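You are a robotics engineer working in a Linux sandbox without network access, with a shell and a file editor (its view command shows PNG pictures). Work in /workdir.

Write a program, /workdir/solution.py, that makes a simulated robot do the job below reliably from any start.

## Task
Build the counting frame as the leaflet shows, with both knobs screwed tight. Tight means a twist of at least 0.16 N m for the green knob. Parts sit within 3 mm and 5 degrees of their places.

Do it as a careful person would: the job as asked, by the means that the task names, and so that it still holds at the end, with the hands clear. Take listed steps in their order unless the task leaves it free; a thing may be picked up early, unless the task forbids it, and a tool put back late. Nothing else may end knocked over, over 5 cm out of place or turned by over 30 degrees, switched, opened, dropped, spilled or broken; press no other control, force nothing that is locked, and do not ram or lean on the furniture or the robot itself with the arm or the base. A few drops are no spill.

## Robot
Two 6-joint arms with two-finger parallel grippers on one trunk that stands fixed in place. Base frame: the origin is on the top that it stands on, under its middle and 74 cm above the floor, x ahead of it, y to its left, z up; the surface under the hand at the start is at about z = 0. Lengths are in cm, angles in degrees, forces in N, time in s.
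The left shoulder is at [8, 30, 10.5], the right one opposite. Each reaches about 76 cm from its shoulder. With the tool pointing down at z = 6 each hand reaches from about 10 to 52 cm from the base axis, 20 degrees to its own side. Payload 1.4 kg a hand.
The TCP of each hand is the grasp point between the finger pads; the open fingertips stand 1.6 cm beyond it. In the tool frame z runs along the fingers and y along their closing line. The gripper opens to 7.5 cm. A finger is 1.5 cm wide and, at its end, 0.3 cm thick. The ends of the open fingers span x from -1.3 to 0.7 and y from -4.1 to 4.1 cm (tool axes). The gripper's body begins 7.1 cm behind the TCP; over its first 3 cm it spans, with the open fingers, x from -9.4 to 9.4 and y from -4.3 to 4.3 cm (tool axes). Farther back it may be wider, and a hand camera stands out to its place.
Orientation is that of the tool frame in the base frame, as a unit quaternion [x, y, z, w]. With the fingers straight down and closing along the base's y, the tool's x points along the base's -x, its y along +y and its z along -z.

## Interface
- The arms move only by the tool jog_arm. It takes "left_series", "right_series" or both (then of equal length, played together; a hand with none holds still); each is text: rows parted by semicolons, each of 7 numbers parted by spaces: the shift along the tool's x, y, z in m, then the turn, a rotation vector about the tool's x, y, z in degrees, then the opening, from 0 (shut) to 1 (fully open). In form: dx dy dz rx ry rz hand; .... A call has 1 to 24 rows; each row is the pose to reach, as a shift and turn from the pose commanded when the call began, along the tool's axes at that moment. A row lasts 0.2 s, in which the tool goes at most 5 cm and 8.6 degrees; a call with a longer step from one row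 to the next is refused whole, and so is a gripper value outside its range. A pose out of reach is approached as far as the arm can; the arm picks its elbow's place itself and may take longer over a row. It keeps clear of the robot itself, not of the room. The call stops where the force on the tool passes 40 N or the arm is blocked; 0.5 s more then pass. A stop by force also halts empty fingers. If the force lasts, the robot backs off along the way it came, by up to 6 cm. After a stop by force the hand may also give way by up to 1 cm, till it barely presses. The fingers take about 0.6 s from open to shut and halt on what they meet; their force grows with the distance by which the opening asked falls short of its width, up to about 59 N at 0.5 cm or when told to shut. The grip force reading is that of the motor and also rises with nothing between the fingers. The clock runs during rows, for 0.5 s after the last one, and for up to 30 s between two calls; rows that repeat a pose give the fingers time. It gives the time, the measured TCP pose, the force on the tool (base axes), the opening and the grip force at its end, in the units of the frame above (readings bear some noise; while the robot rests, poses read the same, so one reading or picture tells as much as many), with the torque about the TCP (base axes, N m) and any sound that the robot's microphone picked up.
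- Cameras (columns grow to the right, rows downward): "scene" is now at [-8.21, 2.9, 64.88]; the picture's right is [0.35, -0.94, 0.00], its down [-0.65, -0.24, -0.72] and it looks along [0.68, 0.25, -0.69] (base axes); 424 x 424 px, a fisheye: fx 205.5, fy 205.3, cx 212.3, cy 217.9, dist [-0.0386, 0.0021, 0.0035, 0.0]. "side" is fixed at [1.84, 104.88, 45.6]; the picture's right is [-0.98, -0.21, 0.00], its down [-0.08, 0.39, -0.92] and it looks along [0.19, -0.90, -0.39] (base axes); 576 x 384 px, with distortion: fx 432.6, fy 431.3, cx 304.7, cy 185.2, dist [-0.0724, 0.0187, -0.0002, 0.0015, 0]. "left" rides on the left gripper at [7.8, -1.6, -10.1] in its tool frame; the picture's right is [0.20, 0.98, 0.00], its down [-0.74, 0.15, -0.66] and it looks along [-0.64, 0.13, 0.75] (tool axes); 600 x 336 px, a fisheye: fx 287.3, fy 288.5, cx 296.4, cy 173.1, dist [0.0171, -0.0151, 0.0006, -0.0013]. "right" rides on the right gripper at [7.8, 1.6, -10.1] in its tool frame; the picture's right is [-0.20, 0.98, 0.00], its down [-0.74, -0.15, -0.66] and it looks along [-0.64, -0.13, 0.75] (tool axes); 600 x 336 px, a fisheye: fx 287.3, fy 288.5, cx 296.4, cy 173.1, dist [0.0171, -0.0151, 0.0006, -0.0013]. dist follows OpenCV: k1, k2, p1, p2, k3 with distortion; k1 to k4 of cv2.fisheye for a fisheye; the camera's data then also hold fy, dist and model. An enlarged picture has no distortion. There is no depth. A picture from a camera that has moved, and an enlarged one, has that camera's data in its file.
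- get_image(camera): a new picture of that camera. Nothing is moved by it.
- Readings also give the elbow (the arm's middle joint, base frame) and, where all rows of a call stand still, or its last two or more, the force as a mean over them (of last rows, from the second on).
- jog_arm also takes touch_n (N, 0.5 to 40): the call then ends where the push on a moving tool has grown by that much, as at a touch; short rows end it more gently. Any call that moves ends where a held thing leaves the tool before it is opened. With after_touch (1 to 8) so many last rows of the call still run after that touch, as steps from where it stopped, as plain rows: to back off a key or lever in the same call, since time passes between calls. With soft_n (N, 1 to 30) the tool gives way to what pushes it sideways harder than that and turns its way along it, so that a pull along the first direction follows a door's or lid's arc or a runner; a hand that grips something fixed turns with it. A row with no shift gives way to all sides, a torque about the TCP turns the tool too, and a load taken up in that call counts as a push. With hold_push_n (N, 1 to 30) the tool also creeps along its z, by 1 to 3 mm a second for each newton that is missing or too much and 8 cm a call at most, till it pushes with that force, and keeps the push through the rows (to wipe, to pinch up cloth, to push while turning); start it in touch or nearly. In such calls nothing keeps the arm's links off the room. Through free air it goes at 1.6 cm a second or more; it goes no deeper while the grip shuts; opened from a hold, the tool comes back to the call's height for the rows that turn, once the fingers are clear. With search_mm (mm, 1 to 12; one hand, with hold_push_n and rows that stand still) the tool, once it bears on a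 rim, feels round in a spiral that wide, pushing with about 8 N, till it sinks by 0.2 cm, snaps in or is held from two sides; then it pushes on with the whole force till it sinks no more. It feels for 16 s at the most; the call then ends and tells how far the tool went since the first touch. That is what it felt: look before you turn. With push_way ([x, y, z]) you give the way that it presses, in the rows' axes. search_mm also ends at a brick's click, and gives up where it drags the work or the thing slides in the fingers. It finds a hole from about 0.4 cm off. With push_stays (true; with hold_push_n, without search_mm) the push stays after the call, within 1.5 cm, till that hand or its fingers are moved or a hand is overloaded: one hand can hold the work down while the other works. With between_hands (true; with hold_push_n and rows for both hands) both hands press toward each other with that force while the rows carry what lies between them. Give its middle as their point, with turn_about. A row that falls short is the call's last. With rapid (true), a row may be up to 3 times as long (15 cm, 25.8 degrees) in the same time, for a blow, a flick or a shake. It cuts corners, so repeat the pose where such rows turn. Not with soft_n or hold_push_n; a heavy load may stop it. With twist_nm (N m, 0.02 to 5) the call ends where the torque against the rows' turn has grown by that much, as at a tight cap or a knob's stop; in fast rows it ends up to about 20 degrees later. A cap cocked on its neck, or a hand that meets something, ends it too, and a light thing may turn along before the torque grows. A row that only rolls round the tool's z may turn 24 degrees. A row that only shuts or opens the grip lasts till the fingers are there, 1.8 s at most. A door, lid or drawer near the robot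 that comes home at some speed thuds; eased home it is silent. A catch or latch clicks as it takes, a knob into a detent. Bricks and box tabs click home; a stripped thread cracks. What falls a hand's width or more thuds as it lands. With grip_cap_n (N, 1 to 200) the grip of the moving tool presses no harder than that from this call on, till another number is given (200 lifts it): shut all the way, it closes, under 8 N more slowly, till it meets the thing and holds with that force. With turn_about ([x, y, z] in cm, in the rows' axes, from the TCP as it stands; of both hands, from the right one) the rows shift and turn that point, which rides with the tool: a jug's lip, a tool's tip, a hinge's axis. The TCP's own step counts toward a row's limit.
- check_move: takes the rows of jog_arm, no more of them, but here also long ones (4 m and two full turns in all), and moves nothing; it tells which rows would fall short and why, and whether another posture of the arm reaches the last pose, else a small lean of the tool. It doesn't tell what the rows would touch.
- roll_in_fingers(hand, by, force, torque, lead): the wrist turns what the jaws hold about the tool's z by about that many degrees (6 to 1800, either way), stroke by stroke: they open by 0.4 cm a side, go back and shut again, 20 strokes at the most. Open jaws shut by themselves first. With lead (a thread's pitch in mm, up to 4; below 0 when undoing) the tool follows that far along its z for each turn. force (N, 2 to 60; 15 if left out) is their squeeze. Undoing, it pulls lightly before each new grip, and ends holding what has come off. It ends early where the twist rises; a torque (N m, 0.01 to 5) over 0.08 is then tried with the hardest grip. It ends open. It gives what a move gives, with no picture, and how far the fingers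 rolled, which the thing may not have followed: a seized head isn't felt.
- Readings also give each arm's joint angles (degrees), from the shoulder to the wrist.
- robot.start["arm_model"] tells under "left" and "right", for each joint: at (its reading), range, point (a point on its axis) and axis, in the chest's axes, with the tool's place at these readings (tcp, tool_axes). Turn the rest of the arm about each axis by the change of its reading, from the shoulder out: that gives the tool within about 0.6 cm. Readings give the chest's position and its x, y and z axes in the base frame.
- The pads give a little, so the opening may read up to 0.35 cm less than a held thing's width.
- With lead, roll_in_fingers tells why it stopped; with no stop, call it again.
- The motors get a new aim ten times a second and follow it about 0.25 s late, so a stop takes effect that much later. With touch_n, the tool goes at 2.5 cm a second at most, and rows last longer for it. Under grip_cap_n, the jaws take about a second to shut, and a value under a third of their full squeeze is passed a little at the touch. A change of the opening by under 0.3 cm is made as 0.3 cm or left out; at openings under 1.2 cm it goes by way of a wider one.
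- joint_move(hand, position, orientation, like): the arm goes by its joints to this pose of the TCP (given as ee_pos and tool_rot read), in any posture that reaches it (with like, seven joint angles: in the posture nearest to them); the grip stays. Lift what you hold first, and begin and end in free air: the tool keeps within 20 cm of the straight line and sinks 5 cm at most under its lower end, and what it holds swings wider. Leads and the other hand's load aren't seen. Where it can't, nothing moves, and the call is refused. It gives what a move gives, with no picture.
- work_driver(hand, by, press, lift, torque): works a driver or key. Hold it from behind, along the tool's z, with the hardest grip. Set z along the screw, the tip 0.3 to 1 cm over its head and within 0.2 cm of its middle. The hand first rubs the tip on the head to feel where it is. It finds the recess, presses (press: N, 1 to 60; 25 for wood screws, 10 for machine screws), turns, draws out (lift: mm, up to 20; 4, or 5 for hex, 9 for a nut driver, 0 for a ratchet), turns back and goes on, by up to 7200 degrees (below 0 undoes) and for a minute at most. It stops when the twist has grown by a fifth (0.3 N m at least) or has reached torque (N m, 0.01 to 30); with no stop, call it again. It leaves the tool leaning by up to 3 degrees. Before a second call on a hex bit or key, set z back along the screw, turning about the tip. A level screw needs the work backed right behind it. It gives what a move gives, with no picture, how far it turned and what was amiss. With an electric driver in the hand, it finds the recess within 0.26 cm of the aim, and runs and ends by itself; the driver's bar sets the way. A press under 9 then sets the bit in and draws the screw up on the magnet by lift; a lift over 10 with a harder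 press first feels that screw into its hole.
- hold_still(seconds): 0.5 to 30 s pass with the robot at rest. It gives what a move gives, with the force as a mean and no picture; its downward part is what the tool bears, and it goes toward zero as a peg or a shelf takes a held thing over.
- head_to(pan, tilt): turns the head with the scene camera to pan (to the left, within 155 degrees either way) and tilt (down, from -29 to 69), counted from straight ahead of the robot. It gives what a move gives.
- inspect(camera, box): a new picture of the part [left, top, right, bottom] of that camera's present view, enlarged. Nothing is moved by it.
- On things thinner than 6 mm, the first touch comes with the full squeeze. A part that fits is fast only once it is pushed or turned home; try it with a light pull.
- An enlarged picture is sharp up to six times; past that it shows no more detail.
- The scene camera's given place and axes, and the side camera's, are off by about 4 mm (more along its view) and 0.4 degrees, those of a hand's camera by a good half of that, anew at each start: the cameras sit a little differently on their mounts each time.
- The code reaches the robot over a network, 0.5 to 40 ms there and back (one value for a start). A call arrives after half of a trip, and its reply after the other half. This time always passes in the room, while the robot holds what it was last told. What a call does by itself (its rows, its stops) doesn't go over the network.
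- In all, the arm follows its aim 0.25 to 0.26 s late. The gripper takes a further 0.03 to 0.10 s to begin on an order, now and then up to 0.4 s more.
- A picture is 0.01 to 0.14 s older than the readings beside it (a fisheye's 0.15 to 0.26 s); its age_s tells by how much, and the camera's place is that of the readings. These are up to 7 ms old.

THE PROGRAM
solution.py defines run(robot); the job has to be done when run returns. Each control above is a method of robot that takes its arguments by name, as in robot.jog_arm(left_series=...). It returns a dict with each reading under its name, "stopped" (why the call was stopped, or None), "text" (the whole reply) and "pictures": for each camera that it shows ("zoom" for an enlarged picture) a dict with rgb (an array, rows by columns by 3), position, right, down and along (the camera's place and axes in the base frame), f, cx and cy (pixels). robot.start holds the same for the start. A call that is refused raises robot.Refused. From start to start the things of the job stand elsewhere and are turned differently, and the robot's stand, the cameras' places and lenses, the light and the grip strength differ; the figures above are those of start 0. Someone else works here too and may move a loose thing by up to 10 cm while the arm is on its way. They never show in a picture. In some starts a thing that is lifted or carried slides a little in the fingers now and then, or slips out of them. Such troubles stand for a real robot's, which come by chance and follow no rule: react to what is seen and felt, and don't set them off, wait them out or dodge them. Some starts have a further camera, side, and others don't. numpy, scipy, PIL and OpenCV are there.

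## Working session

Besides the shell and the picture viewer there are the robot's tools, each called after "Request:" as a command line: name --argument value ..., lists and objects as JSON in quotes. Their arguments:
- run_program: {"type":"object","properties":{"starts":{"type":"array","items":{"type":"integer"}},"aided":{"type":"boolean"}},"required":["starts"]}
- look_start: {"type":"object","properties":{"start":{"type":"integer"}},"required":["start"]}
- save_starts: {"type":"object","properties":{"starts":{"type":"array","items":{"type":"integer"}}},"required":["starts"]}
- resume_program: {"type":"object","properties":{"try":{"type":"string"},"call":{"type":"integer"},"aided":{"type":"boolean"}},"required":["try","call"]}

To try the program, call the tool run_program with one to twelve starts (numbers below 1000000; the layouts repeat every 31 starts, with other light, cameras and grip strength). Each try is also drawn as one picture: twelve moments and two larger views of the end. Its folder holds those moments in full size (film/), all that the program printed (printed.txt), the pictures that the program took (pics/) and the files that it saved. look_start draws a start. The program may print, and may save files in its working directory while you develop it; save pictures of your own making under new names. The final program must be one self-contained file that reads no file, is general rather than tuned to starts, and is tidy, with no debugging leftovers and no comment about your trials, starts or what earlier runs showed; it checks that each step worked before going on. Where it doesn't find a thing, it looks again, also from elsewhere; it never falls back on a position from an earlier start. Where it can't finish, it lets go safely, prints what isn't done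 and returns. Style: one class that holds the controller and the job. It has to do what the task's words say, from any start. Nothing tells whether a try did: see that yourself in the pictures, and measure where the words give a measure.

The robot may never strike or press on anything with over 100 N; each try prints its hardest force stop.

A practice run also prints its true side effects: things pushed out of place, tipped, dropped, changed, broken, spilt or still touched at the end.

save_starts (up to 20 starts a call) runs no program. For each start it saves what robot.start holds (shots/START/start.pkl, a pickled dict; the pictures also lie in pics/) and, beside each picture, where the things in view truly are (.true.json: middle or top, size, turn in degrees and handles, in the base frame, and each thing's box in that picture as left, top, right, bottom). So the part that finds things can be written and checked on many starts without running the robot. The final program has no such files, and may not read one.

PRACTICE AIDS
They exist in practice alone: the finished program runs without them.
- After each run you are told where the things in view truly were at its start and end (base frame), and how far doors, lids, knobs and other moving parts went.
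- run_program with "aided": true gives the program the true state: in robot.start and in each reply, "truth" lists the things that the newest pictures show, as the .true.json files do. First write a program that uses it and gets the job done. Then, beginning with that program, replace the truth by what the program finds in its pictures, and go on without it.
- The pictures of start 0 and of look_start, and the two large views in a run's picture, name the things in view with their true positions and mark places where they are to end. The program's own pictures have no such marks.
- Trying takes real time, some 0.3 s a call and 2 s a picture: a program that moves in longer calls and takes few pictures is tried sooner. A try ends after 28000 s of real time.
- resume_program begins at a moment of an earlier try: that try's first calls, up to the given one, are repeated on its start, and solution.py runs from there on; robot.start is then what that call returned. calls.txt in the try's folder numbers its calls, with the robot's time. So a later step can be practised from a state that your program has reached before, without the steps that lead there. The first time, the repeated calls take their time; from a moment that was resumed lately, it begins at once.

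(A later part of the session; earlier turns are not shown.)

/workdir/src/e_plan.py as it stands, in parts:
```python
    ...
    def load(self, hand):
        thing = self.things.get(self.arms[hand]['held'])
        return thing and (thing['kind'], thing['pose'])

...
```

```bash
cd /workdir; cat src/c_motion.py src/d_vision.py
```

```text
    # ---- Motion --------------------------------------------------------------------------

    def read_pose(self, hand):
        return pose(self.reading[hand + '_ee_pos'], Rotation.from_quat(self.reading[hand + '_tool_rot']).as_matrix())

    def width(self, hand):
        return self.reading[hand + '_gripper_width']

    def take_reading(self, reply):
        self.reading = reply
        for hand, arm in self.arms.items():
            # The TCP is read more finely than the joints, so it sets their last digit.
            coarse = np.array(reply[hand + '_joint angles'])[JOINTS]
            position = reply[hand + '_ee_pos']
            angles = self.solve(hand, pose(position, self.tool_pose(hand, coarse)[:3, :3]), coarse)[0][0]
            # A joint that has moved has taken up its play anew.
            kept = np.exp(-np.maximum(np.abs(angles - arm['angles']) - 0.05, 0) / 6)
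            slot = self.slots[hand, 'play']
            self.cov[slot, :] *= kept[:, None]
            self.cov[:, slot] *= kept
            self.cov[slot, slot] += 0.3 ** 2 * (1 - kept ** 2)
            arm['angles'], arm['play'] = angles, arm['play'] * kept
            for kind, side in (('finger+', 0.5), ('finger-', -0.5)):
                self.things[f'{hand} {kind}']['pose'] = pose([0, side * self.width(hand), 0])

    def send(self, hand, commands, rest=1, **options):
        """Plays commanded tool poses as rows. Returns False if the robot cut the move short."""
        arm = self.arms[hand]
        poses = []
        for goal in commands:
            last = poses[-1] if poses else arm['command']
            step = inverse(last) @ goal
            shift, vector = step[:3, 3], turn_vector(step[:3, :3])
            count = int(max(np.linalg.norm(shift) / 4.8, np.linalg.norm(vector) / 8.3)) + 1
            poses += [last @ pose(shift * i / count, turn(vector * i / count)) for i in range(1, count + 1)]
        poses += [poses[-1]] * rest
        while poses:
            steps = inverse(arm['command']) @ np.array(poses[:24])
            vectors = turn_vector(steps[:, :3, :3])
            count = int(np.argmax(np.append(np.linalg.norm(vectors, axis=1) > 150, True)))
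            rows = np.column_stack([steps[:, :3, 3] / 100, vectors, np.full(len(steps), arm['opening'] / FULL_OPENING)])
            text = '; '.join(' '.join(f'{value:.6f}' for value in row) for row in rows[:count])
            reply = self.robot.jog_arm(**{hand + '_series': text}, **options)
            self.take_reading(reply)
            if reply['stopped'] or 'out of reach' in reply['text']:
                arm['command'], arm['lead'] = self.read_pose(hand), np.zeros(6)
                return False
            arm['command'], poses = poses[count - 1], poses[count:]
        return True

    def follow(self, hand, path, rest=1, **options):
        """Moves through true joint angles; each command leads its joint by the friction's lag."""
        arm = self.arms[hand]
        path = np.reshape(path, (-1, 6)) - arm['bias'] - arm['play']
        mark, commands = arm['angles'].copy(), []
        for angles in path:
            moved = np.abs(angles - mark) > 0.04
            arm['lead'] = np.where(moved, np.sign(angles - mark) * FRICTION_LAG, arm['lead'])
            mark = np.where(moved, angles, mark)
            commands.append(angles + arm['lead'])
        return self.send(hand, self.tool_pose(hand, np.array(commands)), rest, **options)

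    def settle(self, hand, goal, within=0.04, tries=5):
        """Creeps up on a tool pose, joint by joint, until the readings are there."""
        arm = self.arms[hand]
        wanted = self.solve(hand, goal, self.true_angles(hand))[0][0] - arm['bias'] - arm['play']
        aim = self.tool_pose(hand, wanted)
        for _ in range(tries):
            now = self.tool_pose(hand, arm['angles'])
            error = wanted - arm['angles']
            if np.linalg.norm(aim[:3, 3] - now[:3, 3]) < within and np.abs(error[3:]).max() < 0.4:
                break
            # The wrist is left alone once it is near, and the big joints make up for it.
            error[3:] *= np.abs(error[3:]) > 0.3
            links = self.chain(hand, arm['angles'])
            axes, points = self.joint_axes(hand, links)
            rates = np.radians(np.cross(axes, now[:3, 3] - points)).T
            error[:3] = np.linalg.solve(rates[:, :3], aim[:3, 3] - now[:3, 3] - rates[:, 3:] @ error[3:])
            command = self.solve(hand, arm['command'], arm['angles'])[0][0]
            way = np.sign(error)
            pushing = np.maximum(way * (command - arm['angles']), 0.7 * FRICTION_LAG)
            command = np.where(np.abs(error) > 0.025, arm['angles'] + error + way * pushing, command)
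            arm['lead'] = np.clip(command - arm['angles'] - error, -1.3 * FRICTION_LAG, 1.3 * FRICTION_LAG)
            if not self.send(hand, [self.tool_pose(hand, command)]):
                break

    def line(self, hand, goal, step):
        """True joint angles along the straight way from here to a tool pose."""
        start = self.where(hand)
        shift, vector = goal[:3, 3] - start[:3, 3], turn_vector(goal[:3, :3] @ start[:3, :3].T)
        count = int(max(np.linalg.norm(shift) / step, np.linalg.norm(vector) / (3 * step))) + 1
        part = np.arange(1, count + 1)[:, None] / count
        poses = pose(start[:3, 3] + part * shift, turn(part * vector) @ start[:3, :3])
        path, margins = self.solve(hand, poses, self.true_angles(hand))
        if margins.min() < -2.5:
            raise Trouble(f'the {hand} hand cannot reach {goal[:3, 3].round(1)}')
        return path

    def glide(self, hand, goal, step=0.8, rest=1, **options):
        return self.follow(hand, self.line(hand, goal, step), rest, **options)

    def set_opening(self, hand, opening, **options):
        self.arms[hand]['opening'] = opening
        self.send(hand, [self.arms[hand]['command']], 0, **options)

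    # ---- Pictures ------------------------------------------------------------------------

    def make_view(self, eye, picture):
        rgb = picture['rgb'].astype(np.float32)
        axes = np.array([picture['right'], picture['down'], picture['along']]).T
        red, green, blue = np.log(cv2.GaussianBlur(rgb, (0, 0), 0.8) + 12).transpose(2, 0, 1)
        greenness, warmth = 2 * green - red - blue, red - blue
        if eye in self.lenses:
            tint = self.lenses[eye]['tint']
        else:
            grey = (np.abs(greenness) < 0.12) & (warmth < 0.08) & (warmth > -0.3) & (green > 3.9)
            tint = float(np.median(greenness[grey])) if grey.sum() > 500 else 0.0
        return dict(eye=eye, rgb=rgb, given=pose(picture['position'], turn(turn_vector(axes))),
                    focal=np.array([picture['f'], picture.get('fy', picture['f'])]),
                    centre=np.array([picture['cx'], picture['cy']]), size=np.array(rgb.shape[1::-1]),
                    fisheye=picture['dist'] if picture.get('model') == 'fisheye' else None,
                    tint=tint, greenness=greenness - tint, warmth=warmth, level=green, paints={})

    def picture(self, eye, points=None):
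        """A new view from a camera: all of it, or enlarged round some points."""
        if points is None:
            picture = self.robot.get_image(camera=eye)['pictures'][eye]
        else:
            lens = self.lenses[eye]
            pixels = self.project(lens, self.where(eye + ' eye'), np.reshape(points, (-1, 3)))
            pixels = np.clip(pixels, 0, lens['size'])
            half = np.clip(np.ptp(pixels, axis=0).max() / 2 + 10, lens['size'].max() / 12, lens['size'].min() / 2 - 1)
            middle = np.clip((pixels.min(0) + pixels.max(0)) / 2, half, lens['size'] - half)
            box = [int(value) for value in np.concatenate([middle - half, middle + half])]
            picture = self.robot.inspect(camera=eye, box=box)['pictures']['zoom']
        view = self.make_view(eye, picture)
        if eye == 'scene':
            self.head = view['given']
        return view

    def turn_head(self, point):
        offset = np.asarray(point) - self.head[:3, 3]
        pan, tilt = heading(offset), np.degrees(np.arctan2(-offset[2], np.hypot(*offset[:2])))
        if unit(offset) @ self.head[:3, 2] < np.cos(np.radians(12)):
            self.take_reading(self.robot.head_to(pan=float(pan), tilt=float(min(tilt, 68))))
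            self.take_reading(self.robot.hold_still(seconds=0.5))
            self.picture('scene')
            self.loosen('scene eye', [0.02, 0.02, 0.02, 0.03, 0.03, 0.03])

    @staticmethod
    def project(lens, camera, points):
        local = (points - camera[:3, 3]) @ camera[:3, :3]
        if lens['fisheye'] is None:
            return lens['centre'] + lens['focal'] * local[..., :2] / np.maximum(local[..., 2:], 1e-3)
        radius = np.linalg.norm(local[..., :2], axis=-1, keepdims=True) + 1e-9
        angle = np.arctan2(radius, local[..., 2:])
        bent = angle * np.polyval(np.append(lens['fisheye'][::-1], 1), np.minimum(angle ** 2, 2))
        return lens['centre'] + lens['focal'] * local[..., :2] / radius * bent

    @staticmethod
    def sample(image, pixels):
        grid = pixels.reshape(-1, pixels.shape[-2], 2).astype(np.float32)
        values = cv2.remap(image, grid, None, cv2.INTER_LINEAR, borderMode=cv2.BORDER_REPLICATE)
        return values.reshape(pixels.shape[:-1] + image.shape[2:])

    @staticmethod
    def paint_map(view, paint):
        """How well each pixel's colour fits a paint, from 0 to 1."""
        if paint not in view['paints']:
            def rise(values, low, high):
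                return np.clip((values - low) / (high - low), 0, 1)
            green, warm, level = view['greenness'], view['warmth'], view['level']
            view['paints'][paint] = {
                'wood': lambda: rise(green, 0.0, 0.07) * rise(green, 0.45, 0.3) * rise(warm, 0.08, 0.2),
                'red': lambda: rise(green, -0.2, -0.4) * rise(warm, 0.15, 0.4),
                'yellow': lambda: rise(green, 0.2, 0.4) * rise(warm, 0.3, 0.6),
                'blue': lambda: rise(warm, -0.3, -0.55),
                'green': lambda: rise(green, 0.2, 0.45) * rise(warm, 0.35, 0.15),
                'dark': lambda: rise(np.abs(green), 0.25, 0.12) * rise(warm, 0.3, 0.15) * rise(level, 5.1, 4.8),
                'white': lambda: rise(np.abs(green), 0.12, 0.06) * rise(warm, 0.2, 0.1) * rise(level, 4.6, 4.85),
            }[paint]().astype(np.float32)
        return view['paints'][paint]

    # ---- Tracking by outlines ------------------------------------------------------------

    def placed_solids(self):
        frames = {name: self.where(name) for name in self.things}
        return [(name, frames[name], part) for name, thing in self.things.items() for part in SHAPES[thing['kind']]]

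    @staticmethod
    def hidden(eye, points, solids, owners):
        """Which points lie behind one of the solids, other than the one that they belong to."""
        result = np.zeros(len(points), bool)
        rays = points - eye
        lengths = np.linalg.norm(rays, axis=1)
        for index, (_, frame, part) in enumerate(solids):
            middle = carry(frame, part['middle']) - eye
            near = np.linalg.norm(np.cross(rays, middle), axis=1) < (np.linalg.norm(part['half']) + 0.2) * lengths
            near = np.flatnonzero(near & ~result & (owners != index))
            planes = part['planes']
            room = 0.06 - planes[:, :3] @ carry(inverse(frame), eye) - planes[:, 3]
            slopes = rays[near] @ frame[:3, :3] @ planes[:, :3].T + 1e-9
            enter = np.where(slopes < 0, room / slopes, 0).max(1)
            leave = np.where(slopes > 0, room / slopes, 9).min(1)
            result[near] = (enter < leave) & (enter < 1)
        return result

    def outline(self, view, names, spacing=5):
        """Points on the visible outlines of things, with their outward directions and their owners."""
        camera = self.where(view['eye'] + ' eye')
        eye = camera[:3, 3]
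        solids = self.placed_solids()
        found = [np.zeros((0, 7))]
        for index, (name, frame, part) in enumerate(solids):
            if name not in names or part['paint'] is None:
                continue
            corners = carry(frame, part['points'])
            rays = unit(corners - eye)
            ahead = unit(rays.mean(0))
            if (rays @ ahead).min() < 0.1 or (rays @ camera[:3, 2]).max() < 0.3:
                continue
            across = unit(np.cross(ahead, [0.31, 0.53, 0.79]))
            flat = rays @ np.array([across, np.cross(ahead, across)]).T / (rays @ ahead)[:, None]
            ring = cv2.convexHull((1000 * flat).astype(np.float32), returnPoints=False)[:, 0]
            after = np.roll(ring, -1)
            run = np.append(0, np.cumsum(np.linalg.norm(rays[after] - rays[ring], axis=1))) * view['focal'][0]
            count = int(np.clip(run[-1] / spacing, 12, 1500))
            at = np.interp((np.arange(count) + 0.5) * run[-1] / count, run, np.arange(len(run)))
            side = at.astype(int)
            first, second = corners[ring[side]], corners[after[side]]
            weight = (at - side) / np.linalg.norm(second - eye, axis=1)
            weight /= weight + (1 - at + side) / np.linalg.norm(first - eye, axis=1)
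            outward = unit(np.cross(first - eye, second - eye))
            outward *= -np.sign(outward @ ahead)[:, None]
            found.append(np.column_stack([first + weight[:, None] * (second - first), outward, np.full(count, index)]))
        found = np.vstack(found)
        pixels = self.project(view, camera, found[:, :3])
        found = found[np.all((pixels > 4) & (pixels < view['size'] - 5), axis=1)
                      & (unit(found[:, :3] - eye) @ camera[:3, 2] > 0.45)]
        found = found[~self.hidden(eye, found[:, :3], solids, found[:, 6])]
        owners = [solids[int(index)] for index in found[:, 6]]
        return dict(points=found[:, :3], outward=found[:, 3:6], names=np.array([name for name, _, _ in owners]),
                    paints=np.array([part['paint'] for _, _, part in owners]))

    def linearise(self, view, edge):
        """The outline's pixels, their outward normals, and how the filter's errors would move them."""
        camera, points = self.where(view['eye'] + ' eye'), edge['points']
        pixels = self.project(view, camera, points)
        slopes = np.stack([(self.project(view, camera, points + 1e-4 * axis) - pixels) * 1e4 for axis in np.eye(3)], 2)
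        along = unit((slopes @ np.cross(edge['outward'], points - camera[:3, 3])[..., None])[..., 0])
        normals = np.column_stack([-along[:, 1], along[:, 0]])
        normals *= np.sign(np.einsum('ni,nij,nj->n', normals, slopes, edge['outward']))[:, None]
        by_twist = np.concatenate([slopes, np.cross(points[:, None], slopes)], 2)
        flow = np.zeros((len(points), 2, len(self.cov)))
        own = self.sway(view['eye'] + ' eye')
        for name in set(edge['names']):
            flow[edge['names'] == name] = by_twist[edge['names'] == name] @ (self.sway(name) - own)
        return pixels, normals, flow

    def paint_at(self, view, paints, pixels):
        """The fit of each outline point's paint at its row of pixels."""
        values = np.zeros(pixels.shape[:-1], np.float32)
        for paint in set(paints):
            values[paints == paint] = self.sample(self.paint_map(view, paint), pixels[paints == paint])
        return values

    def search(self, view, names):
        """Tries out many likely errors and returns those under which the outlines fit the colours best."""
        edge = self.outline(view, names)
        if len(edge['points']) < 8:
            return np.zeros(len(self.cov))
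        chosen = self.random.permutation(len(edge['points']))[:350]
        edge = {key: values[chosen] for key, values in edge.items()}
        pixels, normals, flow = self.linearise(view, edge)
        values, vectors = np.linalg.eigh(self.cov)
        root = vectors * np.sqrt(np.maximum(values, 0))
        _, sizes, modes = np.linalg.svd(flow.reshape(-1, len(root)) @ root, full_matrices=False)
        sizes = sizes / np.sqrt(len(pixels))
        modes = root @ modes[:min(8, np.sum(sizes > 1.2))].T
        count = modes.shape[1]
        if not count:
            return np.zeros(len(self.cov))
        moves = (flow @ modes).astype(np.float32)
        best, spread = np.zeros((1, count)), 1.4 * (sizes[:count] / sizes[0]) ** 0.5
        for scale in (1, 0.5, 0.25, 0.12, 0.06):
            tries = best[self.random.integers(len(best), size=700)]
            tries = np.vstack([best, tries + self.random.normal(size=tries.shape) * scale * spread])
            shifted = pixels[:, None] + (moves @ tries.T.astype(np.float32)).transpose(0, 2, 1)
            step = max(2.5, 0.25 * scale * sizes[0]) * normals[:, None]
            fit = self.paint_at(view, edge['paints'], shifted - step) - self.paint_at(view, edge['paints'], shifted + step)
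            score = 60 * fit.mean(0) - 0.5 * np.sum(tries ** 2, axis=1)
            best, spread = tries[np.argsort(-score)[:12]], 1.4 * (sizes[0] / sizes[:count]) ** 0.5
        return modes @ best[0]

    def find_edges(self, view, edge, pixels, normals, reach):
        """Along each normal, the offset of the likeliest edge and how far it can be trusted."""
        offsets = np.arange(-np.ceil(reach) - 4, np.ceil(reach) + 4.1, 0.5)
        line = pixels[:, None] + offsets[:, None] * normals[:, None]
        along = 1.5 * np.column_stack([-normals[:, 1], normals[:, 0]])[:, None]
        colours = sum(self.sample(view['rgb'], line + side * along) for side in (-1, 0, 1)) / 3
        colours = cv2.GaussianBlur(colours, (9, 1), 1.5)
        change = colours[:, 2:] - colours[:, :-2]
        change = 2.5 * change - 1.5 * change.mean(2, keepdims=True)
        strength = np.linalg.norm(change, axis=2) / (colours.mean((1, 2))[:, None] + 20)
        paint = self.paint_at(view, edge['paints'], line)
        before, peak, after = strength[:, 4:-6], strength[:, 5:-5], strength[:, 6:-4]
        inside, outside = np.maximum(paint[:, :-12], paint[:, 2:-10]), paint[:, 12:]
        trust = (peak >= before) * (peak > after) * peak ** 2 / (peak ** 2 + 0.07 ** 2) * inside * (1 - 0.6 * outside)
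        offsets = offsets[6:-6]
        pick = np.arange(len(pixels)), np.argmax(trust * peak ** 0.3 * np.exp(-(offsets / reach) ** 2), axis=1)
        bend = np.minimum(before[pick] - 2 * peak[pick] + after[pick], -1e-6)
        return offsets[pick[1]] + np.clip(0.25 * (before[pick] - after[pick]) / bend, -0.5, 0.5), trust[pick]

    def track(self, view, names=None):
        """Updates the filter from the outlines in a view. Returns the share of each outline that was found."""
        if names is None:
            names = [name for name in self.things if name in self.slots]
        total = self.search(view, names)
        self.correct(total)
        information, support = np.zeros_like(self.cov), {}
        camera = self.where(view['eye'] + ' eye')
        for reach in (8, 6, 4, 3, 2.5, 2.5):
            edge = self.outline(view, names)
            if len(edge['points']) < 8:
                break
            pixels, normals, flow = self.linearise(view, edge)
            rates = np.einsum('ni,nij->nj', normals, flow)
            offsets, trust = self.find_edges(view, edge, pixels, normals, reach)
            pixels_per_cm = view['focal'][0] / np.linalg.norm(edge['points'] - camera[:3, 3], axis=1)
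            variance = 0.9 ** 2 + (0.04 * pixels_per_cm) ** 2
            scale = reach / 3 + 0.01 * pixels_per_cm
            step = np.zeros_like(total)
            for _ in range(4):
                weights = trust / (1 + ((offsets - rates @ step) / scale) ** 2) ** 2
                information = rates.T @ (rates * (weights / variance)[:, None])
                pull = rates.T @ (weights / variance * offsets) + information @ total
                step = self.cov @ np.linalg.solve(np.eye(len(total)) + information @ self.cov, pull) - total
            self.correct(step)
            total += step
            support = {str(name): (float(weights[edge['names'] == name].mean()), int(np.sum(edge['names'] == name)))
                       for name in set(edge['names'])}
        self.cov = self.cov @ np.linalg.inv(np.eye(len(total)) + information @ self.cov)
        self.cov = (self.cov + self.cov.T) / 2
        return support
```

```bash
cd /workdir; cat src/e_plan.py harness.py mont.py
```

```text
    # ---- Planning ------------------------------------------------------------------------

    def arm_balls(self, hand, angles, opening=None, load=None):
        """Balls (x, y, z, radius) that cover the arm and the hand, the latter with its load (kind, pose in hand)."""
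        arm = self.arms[hand]
        links = self.chain(hand, np.reshape(angles, (-1, 6)))
        joints = self.joint_axes(hand, links)[1]
        limbs = []
        for first, second, count, radius in ((0, 1, 2, 5.0), (1, 2, 8, 3.8), (2, 3, 8, 3.6), (3, 4, 3, 3.8)):
            part = np.linspace(0, 1, count)[:, None]
            centres = joints[:, first, None] * (1 - part) + joints[:, second, None] * part
            limbs.append(np.dstack([centres, np.full(centres.shape[:2], radius)]))
        half = (self.width(hand) if opening is None else opening) / 2
        lens = self.things[hand + ' eye']['pose']
        camera = carry(lens, [0, 0, -1.1])
        balls = [(*camera, 1.9)] + [(-4.4, 0, z, 3.3) for z in (-12, -15, -18)]
        balls += [(*(camera + part * ([-2, 0, -15] - camera)), 1.0) for part in (0.25, 0.45, 0.65)]
        balls += [(x, y, -8.6, 1.6) for x in (-7.8, -4.4, -1.0) for y in (-3.2, 0, 3.2)]
        for side in (-1, 1):
            balls += [(x, side * (half + r), z, r) for x, z, r in (
                (0.25, 1.4, 0.2), (-0.45, 1.4, 0.2), (0.3, 0.4, 0.25), (-1.2, 0.4, 0.25), (0.35, -0.8, 0.35),
                (-0.9, -0.8, 0.35), (-2.1, -0.8, 0.35), (0.2, -2.3, 0.6), (-1.5, -2.3, 0.6), (-3.1, -2.3, 0.6),
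                (0, -4.2, 1.0), (-2.1, -4.2, 1.0), (-4.2, -4.2, 1.0), (-0.2, -6.3, 1.3), (-3, -6.3, 1.3),
                (-5.8, -6.3, 1.3), (-8.4, -6.9, 1.2))]
        if load is not None:
            kind, grip = load
            if kind == 'rod':
                balls += [(*carry(grip, [0, 0, z]), 0.5) for z in np.linspace(0.5, ROD_LENGTH - 0.5, 13)]
            elif kind == 'rail':
                balls += [(*carry(grip, [x, y, 0.85]), 0.9) for x in np.linspace(-11, 11, 15) for y in (-0.8, 0.8)]
            else:
                balls.append((*grip[:3, 3], 1.45))
        balls = np.array(balls)
        centres = carry(links[:, 5] @ arm['tool'], balls[:, :3])
        return np.hstack(limbs), np.dstack([centres, np.broadcast_to(balls[:, 3], centres.shape[:2])])

    def load(self, hand):
        thing = self.things.get(self.arms[hand]['held'])
        return thing and (thing['kind'], thing['pose'])

    def clearance(self, hand, angles, opening=None, load=None, ignore=(), alone=False):
        """For each posture, the least gap to the table, the things on it and the robot itself."""
        def gap(first, second):
            distance = np.linalg.norm(first[:, :, None, :3] - second[:, None, :, :3], axis=3)
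            return (distance - first[:, :, None, 3] - second[:, None, :, 3]).min((1, 2))

        limbs, tool = self.arm_balls(hand, angles, opening, load)
        balls = np.hstack([limbs[:, 3:], tool])
        bulk = np.hstack([limbs[:, 3:], tool[:, :16], tool[:, 16::3]])
        gaps = [gap(bulk, MAST[None]) - 1, gap(bulk[:, limbs.shape[1] - 3:], limbs[:, :9]) - 1]
        if 'table' not in ignore:
            gaps.append((balls[..., 2] - balls[..., 3]).min(1))
        other = HANDS[hand == 'left']
        other_limbs, other_tool = self.arm_balls(other, self.true_angles(other), load=self.load(other))
        gaps.append(gap(bulk, other_limbs[:, :2] if alone else np.hstack([other_limbs, other_tool[:, ::2]])) - 1.5)
        for name, frame, part in self.placed_solids():
            if name not in ignore and self.things[name]['parent'] not in HANDS:
                beyond = np.abs(carry(inverse(frame), balls[..., :3]) - part['middle']) - part['half']
                distance = np.linalg.norm(np.maximum(beyond, 0), axis=2) + np.minimum(beyond.max(2), 0)
                gaps.append((distance - balls[..., 3]).min(1))
        return np.min(gaps, axis=0)

    def subdivide(self, hand, corners, step):
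        """Postures along straight joint moves, so that no part of the hand goes much over a step between two."""
        path = []
        for first, second in zip(corners, corners[1:]):
            ends = self.tool_pose(hand, np.linspace(first, second, 5))
            shift = np.linalg.norm(np.diff(ends[:, :3, 3], axis=0), axis=1).sum()
            angle = np.linalg.norm(turn_vector(ends[1:, :3, :3] @ ends[:-1, :3, :3].transpose(0, 2, 1)), axis=1).sum()
            count = int(max(shift, angle / 2.2, np.abs(second - first).max() / 3) / step) + 1
            path.append(np.linspace(first, second, count + 1)[1:])
        return np.vstack(path)

    def route(self, hand, goal):
        """Corners of a clear way, in joint space, from here to a posture."""
        arm, load, start = self.arms[hand], self.load(hand), self.true_angles(hand)
        ends = np.array([start, goal])
        needs = np.minimum(self.clearance(hand, ends, load=load) - 0.15, 1.5)
        end_points = self.tool_pose(hand, ends)[:, :3, 3]

        def clear(first, second):
            for step in (5.0, 1.2):
                path = self.subdivide(hand, [first, second], step)
                away = np.linalg.norm(self.tool_pose(hand, path)[:, None, :3, 3] - end_points, axis=2)
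                need = np.minimum((needs + 0.15 * np.maximum(away - 1, 0)).min(1), 1.5)
                if np.any(self.clearance(hand, path, load=load) < need):
                    return False
            return True

        if clear(start, goal):
            return [start, goal]
        # Otherwise the hand rises at both ends, and further corners are drawn at random.
        nodes, lifts = [start, goal], (3, 6, 10, 14, 18)
        for end, frame in zip(ends, self.tool_pose(hand, ends)):
            raised = pose(frame[:3, 3] + np.outer(lifts, UP), frame[:3, :3])
            nodes += list(np.clip(self.solve(hand, raised, end)[0], arm['low'] + arm['bias'], arm['high'] + arm['bias']))
        nodes, known = np.array(nodes), {}
        for attempt in range(8):
            if attempt:
                part = self.random.random((25, 1))
                extra = start + part * (goal - start) + [0, -12, -12, -5, 0, 0]
                extra += self.random.normal(size=(25, 6)) * (8 + 3 * attempt) * [1, 1, 1, 1, 0.5, 0.7]
                nodes = np.vstack([nodes, np.clip(extra, arm['low'] + arm['bias'], arm['high'] + arm['bias'])])
            usable = np.append([True, True], self.clearance(hand, nodes[2:], load=load) > max(needs.min(), 0.3))
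            lengths = np.linalg.norm((nodes[:, None] - nodes) * [1, 1, 1, 0.7, 0.5, 0.3], axis=2) + 5
            lengths[~usable] = lengths[:, ~usable] = np.inf
            for _ in range(60):
                for (first, second), free in known.items():
                    if not free:
                        lengths[first, second] = lengths[second, first] = np.inf
                before = shortest_path(lengths, indices=1, return_predecessors=True)[1]
                if before[0] < 0:
                    break
                order = [0]
                while order[-1] != 1:
                    order.append(before[order[-1]])
                for leg in zip(order, order[1:]):
                    if leg not in known:
                        known[leg] = clear(*nodes[list(leg)])
                    if not known[leg]:
                        break
                else:
                    return list(nodes[order])
        raise Trouble(f'no clear way for the {hand} hand')

    def travel(self, hand, goal):
        """Takes the hand, clear of everything, to a tool pose or a posture."""
        if np.ndim(goal) == 2:
            angles, margins = self.solve(hand, goal)
            if margins[0] < -2.5:
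                raise Trouble(f'the {hand} hand cannot reach {goal[:3, 3].round(1)}')
            goal = angles[0]
        for _ in range(3):
            corners = self.route(hand, goal)
            step = 2.0 if self.arms[hand]['held'] else 2.8
            path = self.subdivide(hand, corners, step)
            last = path[-2] if len(path) > 1 else corners[0]
            if self.follow(hand, np.vstack([path[:-1], (path[-1] + last) / 2, path[-1]]), rest=2):
                return
        raise Trouble(f'the {hand} hand was stopped on its way')

"""development aids: logging, truth, overlays"""
import sys, time, pickle, json, os
sys.path.insert(0,'/workdir')
from core import *
import core
np.set_printoptions(precision=2,suppress=True,linewidth=170)
class Link:
    def __init__(s,robot):
        s._r=robot; s.start=robot.start; s.Refused=robot.Refused; s.n=0; s.log=[]; s.truth=robot.start.get('truth'); s.t=0
    def __getattr__(s,name):
        def call(**k):
            r=getattr(s._r,name)(**k); s.n+=1
            if r.get('truth'): s.truth=r['truth']
            s.t=r.get('t',s.t)
            s.log.append((s.n,name,k,{a:b for a,b in r.items() if a not in('pictures',)}))
            if name in('jog_arm','joint_move','roll_in_fingers'):
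                extra=[l for l in r['text'].split('\n') if not l.startswith(('left_','right_','chest','head','t:','truth')) and 'allow a turn' not in l and 'mean' not in l]
                if extra or r['stopped']: print(f'  [{s.n}] !!',r['stopped'],extra)
            return r
        return call
class Dev(FrameBuilder):
    shots=True
    def __init__(s,robot,resume=None):
        link=robot if isinstance(robot,Link) else Link(robot)
        if resume:
            d=pickle.load(open(resume,'rb')); link.n=d.pop('_n'); s.__dict__.update(d); s.robot=link
        else: super().__init__(link)
    def checkpoint(s,tag):
        d={k:v for k,v in s.__dict__.items() if k!='robot'}; d['_n']=s.robot.n
        pickle.dump(d,open(f'ck_{s.robot.n}.pkl','wb')); print(f'== {tag}: call {s.robot.n} t={s.robot.t}')
    def save(s): pickle.dump(s.robot.log,open('log.pkl','wb'))
    def overlay(s,view,names=None):
        im=np.clip(view['rgb'][:,:,::-1],0,255).astype(np.uint8).copy()
        e=s.outline(view,names or [n for n in s.things if n in s.slots])
        for u in s.project(view,s.where(view['eye']+' eye'),e['points']): cv2.circle(im,tuple(int(x) for x in np.round(u*8)),6,(255,0,255),-1,cv2.LINE_AA,3)
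        return im
    def track(s,view,names=None,**k):
        if getattr(s,'dump',False):
            pickle.dump({k:v for k,v in s.__dict__.items() if k!='robot'}|{'_n':s.robot.n,'_names':names,'_view':{k:(v.astype(np.uint8) if k=='rgb' else v) for k,v in view.items() if k in('rgb','eye','given','focal','centre','fisheye')}},open(f'tr_{s.robot.n:04d}.pkl','wb'))
        r=super().track(view,names,**k)
        if s.shots: cv2.imwrite(f'ov_{s.robot.n:04d}_{view["eye"]}.jpg',s.overlay(view,names),[1,88])
        return r
    def from_truth(s,tr,noise=0):
        cnt={}; rods=[]; beads=[]
        for t in tr:
            n=t['name']; c=np.array(t['centre'],float); y=t['yaw']
            if 'base' in n: s.put('base','base',upright([c[0],c[1],0],y),[.1,.1,0,0,0,.5])
            elif 'rail' in n: s.put('rail','rail',upright([c[0],c[1],0],y),[.1,.1,0,0,0,.5])
            elif 'tray' in n: pass
            elif 'rod' in n: rods.append((c,y))
            else:
                k='knob' if 'knob' in n else n.split()[0]; cnt[k]=cnt.get(k,0)+1
                s.put(f'{k} {cnt[k]}',k,upright(c),[.1,.1,0,0,0,0])
                if k!='knob': beads.append((c,y))
        if beads: m=np.mean([c for c,y in beads],0); s.put('tray','tray',upright([m[0],m[1],0],beads[0][1]),[0]*6)
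        m=np.mean([c for c,y in rods],0); s.put('holder','holder',upright([m[0],m[1],0],heading(rods[-1][0]-rods[0][0])),[0]*6)
        for i,(c,y) in enumerate(rods): s.put(f'rod {i+1}','rod',upright([c[0],c[1],.5]),[.3,.3,0,2,2,0])
    def true_of(s,name):
        w=s.where(name); kind=s.things[name]['kind']; key={'base':'base','rail':'rail','rod':'rod','knob':'knob'}.get(kind,kind)
        c=carry(w,{'base':[0,0,9.3],'rail':[0,0,.85],'rod':[0,0,8]}.get(kind,[0,0,0]))
        ts=[t for t in s.robot.truth or [] if key in t['name']]
        if not ts: return None
        t=min(ts,key=lambda t:np.linalg.norm(c-t['centre']))
        return f"{name}: true {t['centre']} yaw {t['yaw']} tilt {t['tilt']} | est-true {c-t['centre']} lean {lean(w):.1f}"
import cv2,numpy as np,glob,sys
def mont(fs,cols,w,out='/tmp/a.png',label=True):
    ims=[]
    for f in fs:
        i=cv2.imread(f) if isinstance(f,str) else f
        h=int(round(i.shape[0]*w/i.shape[1]))
        i=cv2.resize(i,(w,h),interpolation=cv2.INTER_CUBIC if w>i.shape[1] else cv2.INTER_AREA)
        if label and isinstance(f,str): cv2.putText(i,'/'.join(f.split('/')[-3::2]),(3,14),0,0.45,(0,255,255),1)
        ims.append(i)
    rows=[]
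    for k in range(0,len(ims),cols):
        r=ims[k:k+cols]; H=max(i.shape[0] for i in r)
        R=np.zeros((H,w*cols,3),np.uint8)
        for j,i in enumerate(r): R[:i.shape[0],j*w:(j+1)*w]=i
        rows.append(R)
    cv2.imwrite(out,np.vstack(rows))
if __name__=='__main__':
    mont(sys.argv[3:],int(sys.argv[1]),int(sys.argv[2]))
```

View /workdir/start0/pics/000_scene.png

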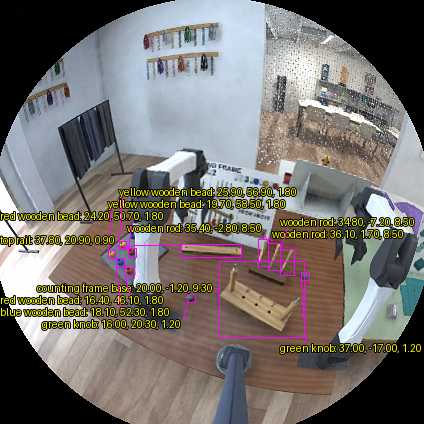

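```bash
cd /workdir; ls start0/pics shots/0 shots/0/pics runs runs/008*; python3 -c "
import json
d=json.load(open('shots/0/pics/000_scene.true.json'))
print(json.dumps(d)[:3000])"; cat solution.py; cat t9.py
```

```text
runs:
003_start3
004_start0
004_start6
004_start9
005_start3
006_start11
006_start3
006_start7
007_start3
008_start3

runs/008_start3:
calls.txt
film
film.png
log.pkl
pics
printed.txt
solution.py
start.pkl

shots/0:
pics
start.pkl

shots/0/pics:
000_left.json
000_left.png
000_left.true.json
000_right.json
000_right.png
000_right.true.json
000_scene.json
000_scene.png
000_scene.true.json
000_side.json
000_side.png
000_side.true.json

start0/pics:
000_left.json
000_left.png
000_right.json
000_right.png
000_scene.json
000_scene.png
000_side.json
000_side.png
{"time_s": 0.0, "things": [{"name": "counting frame base", "centre": [20.0, -1.2, 9.3], "size": [23.6, 8.0, 18.6], "yaw": 74.0, "tilt": 0, "foot_top_z": [0.0, 18.6], "box": [219, 261, 304, 337]}, {"name": "wooden rod", "centre": [36.1, 1.7, 8.5], "size": [1.0, 1.0, 16.0], "yaw": -99.0, "tilt": 0, "foot_top_z": [0.5, 16.5], "box": [258, 239, 268, 266]}, {"name": "wooden rod", "centre": [35.4, -2.8, 8.5], "size": [1.0, 1.0, 16.0], "yaw": -99.0, "tilt": 0, "foot_top_z": [0.5, 16.5], "box": [268, 243, 280, 270]}, {"name": "wooden rod", "centre": [34.8, -7.2, 8.5], "size": [1.0, 1.0, 16.0], "yaw": -99.0, "tilt": 0, "foot_top_z": [0.5, 16.5], "box": [280, 249, 294, 275]}, {"name": "red wooden bead", "centre": [24.2, 50.7, 1.8], "size": [3.2, 3.0, 2.6], "yaw": -105.0, "tilt": 0, "foot_top_z": [0.5, 3.1], "box": [128, 248, 136, 257]}, {"name": "red wooden bead", "centre": [16.4, 46.1, 1.8], "size": [3.2, 3.0, 2.6], "yaw": -105.0, "tilt": 0, "foot_top_z": [0.5, 3.1], "box": [125, 267, 134, 276]}, {"name": "yellow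 wooden bead", "centre": [19.7, 58.5, 1.8], "size": [3.2, 3.0, 2.6], "yaw": -105.0, "tilt": 0, "foot_top_z": [0.5, 3.1], "box": [108, 250, 115, 258]}, {"name": "yellow wooden bead", "centre": [28.8, 42.9, 1.8], "size": [3.2, 3.0, 2.6], "yaw": -105.0, "tilt": 0, "foot_top_z": [0.5, 3.1]}, {"name": "yellow wooden bead", "centre": [25.9, 56.9, 1.8], "size": [3.2, 3.0, 2.6], "yaw": -105.0, "tilt": 0, "foot_top_z": [0.5, 3.1], "box": [119, 241, 126, 249]}, {"name": "blue wooden bead", "centre": [18.1, 52.3, 1.8], "size": [3.2, 3.0, 2.6], "yaw": -105.0, "tilt": 0, "foot_top_z": [0.5, 3.1], "box": [116, 258, 124, 267]}, {"name": "blue wooden bead", "centre": [22.6, 44.5, 1.8], "size": [3.2, 3.0, 2.6], "yaw": -105.0, "tilt": 0, "foot_top_z": [0.5, 3.1]}, {"name": "blue wooden bead", "centre": [32.1, 55.2, 1.8], "size": [3.2, 3.0, 2.6], "yaw": -105.0, "tilt": 0, "foot_top_z": [0.5, 3.1]}, {"name": "blue wooden bead", "centre": [30.4, 49.0, 1.8], "size": [3.2, 3.0, 2.6], "yaw": -105.0, "tilt": 0, "foot_top_z": [0.5, 3.1]}, {"name": "top rail", "centre": [37.8, 20.9, 0.9], "size": [23.6, 3.2, 1.7], "yaw": -75.0, "tilt": 0, "foot_top_z": [0.0, 1.7], "box": [181, 244, 241, 257]}, {"name": "green knob", "centre": [16.0, 20.3, 1.2], "size": [2.8, 2.8, 2.4], "yaw": 100.0, "tilt": 0, "foot_top_z": [0.0, 2.4], "box": [187, 294, 195, 302]}, {"name": "green knob", "centre": [37.0, -17.0, 1.2], "size": [2.8, 2.8, 2.4], "yaw": 162.0, "tilt": 0, "foot_top_z": [0.0, 2.4], "box": [301, 272, 309, 280]}]}
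import sys; sys.path.insert(0,'/workdir')
from dev import *
def run(robot):
    d=D(robot)
    pickle.dump({k:v for k,v in robot.start.items() if k!='pictures'},open('start.pkl','wb'))
    h='left'
    d.go(h,[36,29,18],toolR(0,15))
    d.go(h,[42,36,26],toolR(15,65))
    for g in (.6,.3,0):
        d.go(h,d.cmd[h][0],g=g,hold=4)
        d.call('get_image',camera=h)
        d.call('inspect',camera=h,box=[200,80,400,280])
    d.go(h,d.cmd[h][0],g=1,hold=4)
    # side view of the fingers for the side camera
    d.go(h,[28,22,24],toolR(-20,25,-60),hold=2); p,R=d.pose(h); d.look(p)
    d.zoom('scene',p+R@[-1,0,-4],35)
    d.go(h,[22,44,16],toolR(40,10,-40),hold=2); p,R=d.pose(h)
    d.zoom('side',p+R@[-1,0,-4],60)
    # close-ups
    d.go(h,[34,31,8],toolR(0,35),hold=2)
    d.go(h,[31,31,5.5],toolR(0,40),hold=2)
    d.zoom(h,[32.4,29.9,1.8],60)
    d.go(h,[30,31,22],toolR(0,25)); d.go(h,[25,12,22],toolR(-45,25)); d.go(h,[27,9.5,20.5],toolR(-45,30),hold=2)
    d.zoom(h,[30,6.6,17],50)
    d.go(h,[22,12,21],toolR(-45,20)); d.go(h,[17,-7,12],toolR(-73,20));d.go(h,[12,-10,5],toolR(-80,40),hold=2)
    d.zoom(h,[10.9,-14.1,1.2],45)
    h='right'
    d.go(h,[34,-29,19],toolR(0,20)); d.go(h,[28,-27,19],toolR(0,25),hold=2)
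    d.zoom(h,[33.2,-27.5,16],40)
    d.go(h,[24,-27,8],toolR(0,10),hold=2); d.zoom(h,[33.2,-27.5,2],50)
    d.go(h,[20,-12,12],toolR(50,5)); d.go(h,[22,-8,7],toolR(30,5),hold=2); d.zoom(h,[29,-3.1,2.4],50)
    for l in d.log:
        if 'out of reach' in l[3]['text'] or l[3].get('stopped'): print(l[0],l[3]['text'][:50],l[3]['stopped'])
    d.save()
from harness import *
from mont import mont
import glob
class Fake:
    class Refused(Exception): pass
    def __init__(s,st): s.start=st
def loadpic(f):
    p=json.load(open(f[:-4]+'.json')); p['rgb']=cv2.imread(f)[:,:,::-1].copy(); return p
ims=[]
for st in (3,7,11):
    run=f'runs/006_start{st}'; s0=pickle.load(open(f'shots/{st}/start.pkl','rb')); log=pickle.load(open(run+'/log.pkl','rb'))
    b=Dev(Fake(s0)); b.shots=False; b.from_truth(pickle.load(open(run+'/start.pkl','rb'))['truth'])
    print({e:round(b.lenses[e]['tint'],3) for e in b.lenses})
    for h in HANDS:
        gi=[i for i,l in enumerate(log) if l[1]=='get_image' and l[2]['camera']==h]; fs=sorted(glob.glob(f'{run}/pics/*_{h}.png'))[1:]
        for k,(i,f) in enumerate(zip(gi,fs)):
            b.take_reading(log[i-1][3]); v=b.make_view(h,loadpic(f)); T0=b.where(h); t=time.time()
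            sup=b.track(v); T1=b.where(h)
            if k%4==0 or k<2: print(st,h,k,T1[:3,3]-T0[:3,3],b.arms[h]['bias'],b.arms[h]['play'],'sup %.2f'%np.average([a for a,n in sup.values()],weights=[n for a,n in sup.values()]),b.doubt(h,'base',T1[:3,3]),round(time.time()-t,2))
            if k in(0,13): ims.append(b.overlay(v))
mont(ims,3,600)
```

```bash
cd /workdir; python3 -c "
import pickle,numpy as np
s=pickle.load(open('shots/0/start.pkl','rb'))
for h in ('left','right'):
  m=s['arm_model'][h]
  for k in m: print(h,k,np.round(m[k],2).tolist())
print(s['text'][:1500])
"; tail -5 runs/008_start3/printed.txt; head -20 runs/008_start3/calls.txt | cut -c1-200
```

```text
left at [0.69, 25.21, 0.0, 76.14, 79.11, 89.24, 1.02]
left range [[-148.0, 173.0], [-88.0, 118.0], [0.0, 0.0], [2.0, 175.0], [-88.0, 88.0], [2.0, 178.0], [-118.0, 118.0]]
left point [[6.0, 30.0, -4.09], [8.0, 29.97, 0.0], [8.0, 29.97, 0.0], [19.24, 29.84, 23.89], [44.44, 29.54, 24.95], [48.33, 29.49, 17.52], [44.35, 29.49, 14.02]]
left axis [[0.0, 0.0, -1.0], [0.01, 1.0, 0.0], [0.0, 0.0, 0.0], [0.01, 1.0, 0.0], [0.01, 1.0, 0.0], [1.0, -0.01, -0.01], [0.01, 0.01, 1.0]]
42 t: 44.3
left_ee_pos: [10.96, -8.23, 5.06]
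left_too stopped in row 6 (right hand): the force on the tool passed its limit at 40 N (the readings are from after the stop) (hand on the other arm); the commanded pose is now the measured one
1 1.4 s jog_arm
2 3.7 s jog_arm
3 5.8 s jog_arm
4 5.8 s get_image
5 5.8 s inspect
6 7.5 s jog_arm
7 7.5 s get_image
8 7.5 s inspect
9 9.3 s jog_arm
10 9.3 s get_image
11 9.3 s inspect
12 11.7 s jog_arm
13 15.8 s jog_arm
14 17.2 s head_to
15 17.2 s get_image
16 17.3 s inspect
17 21.0 s jog_arm
18 21.0 s get_image
19 21.0 s inspect
20 23.5 s jog_armTraceback (most recent call last):
  File "<string>", line 6, in <module>
    for k in m: print(h,k,np.round(m[k],2).tolist())
                          ~~~~~~~~^^^^^^^^
    return _wrapfunc(a, 'round', decimals=decimals, out=out)
    return _wrapit(obj, method, *args, **kwds)
    result = getattr(arr, method)(*args, **kwds)
numpy._core._exceptions._UFuncOutputCastingError: Cannot cast ufunc 'multiply' output from dtype('float64') to dtype('bool') with casting rule 'same_kind'
```

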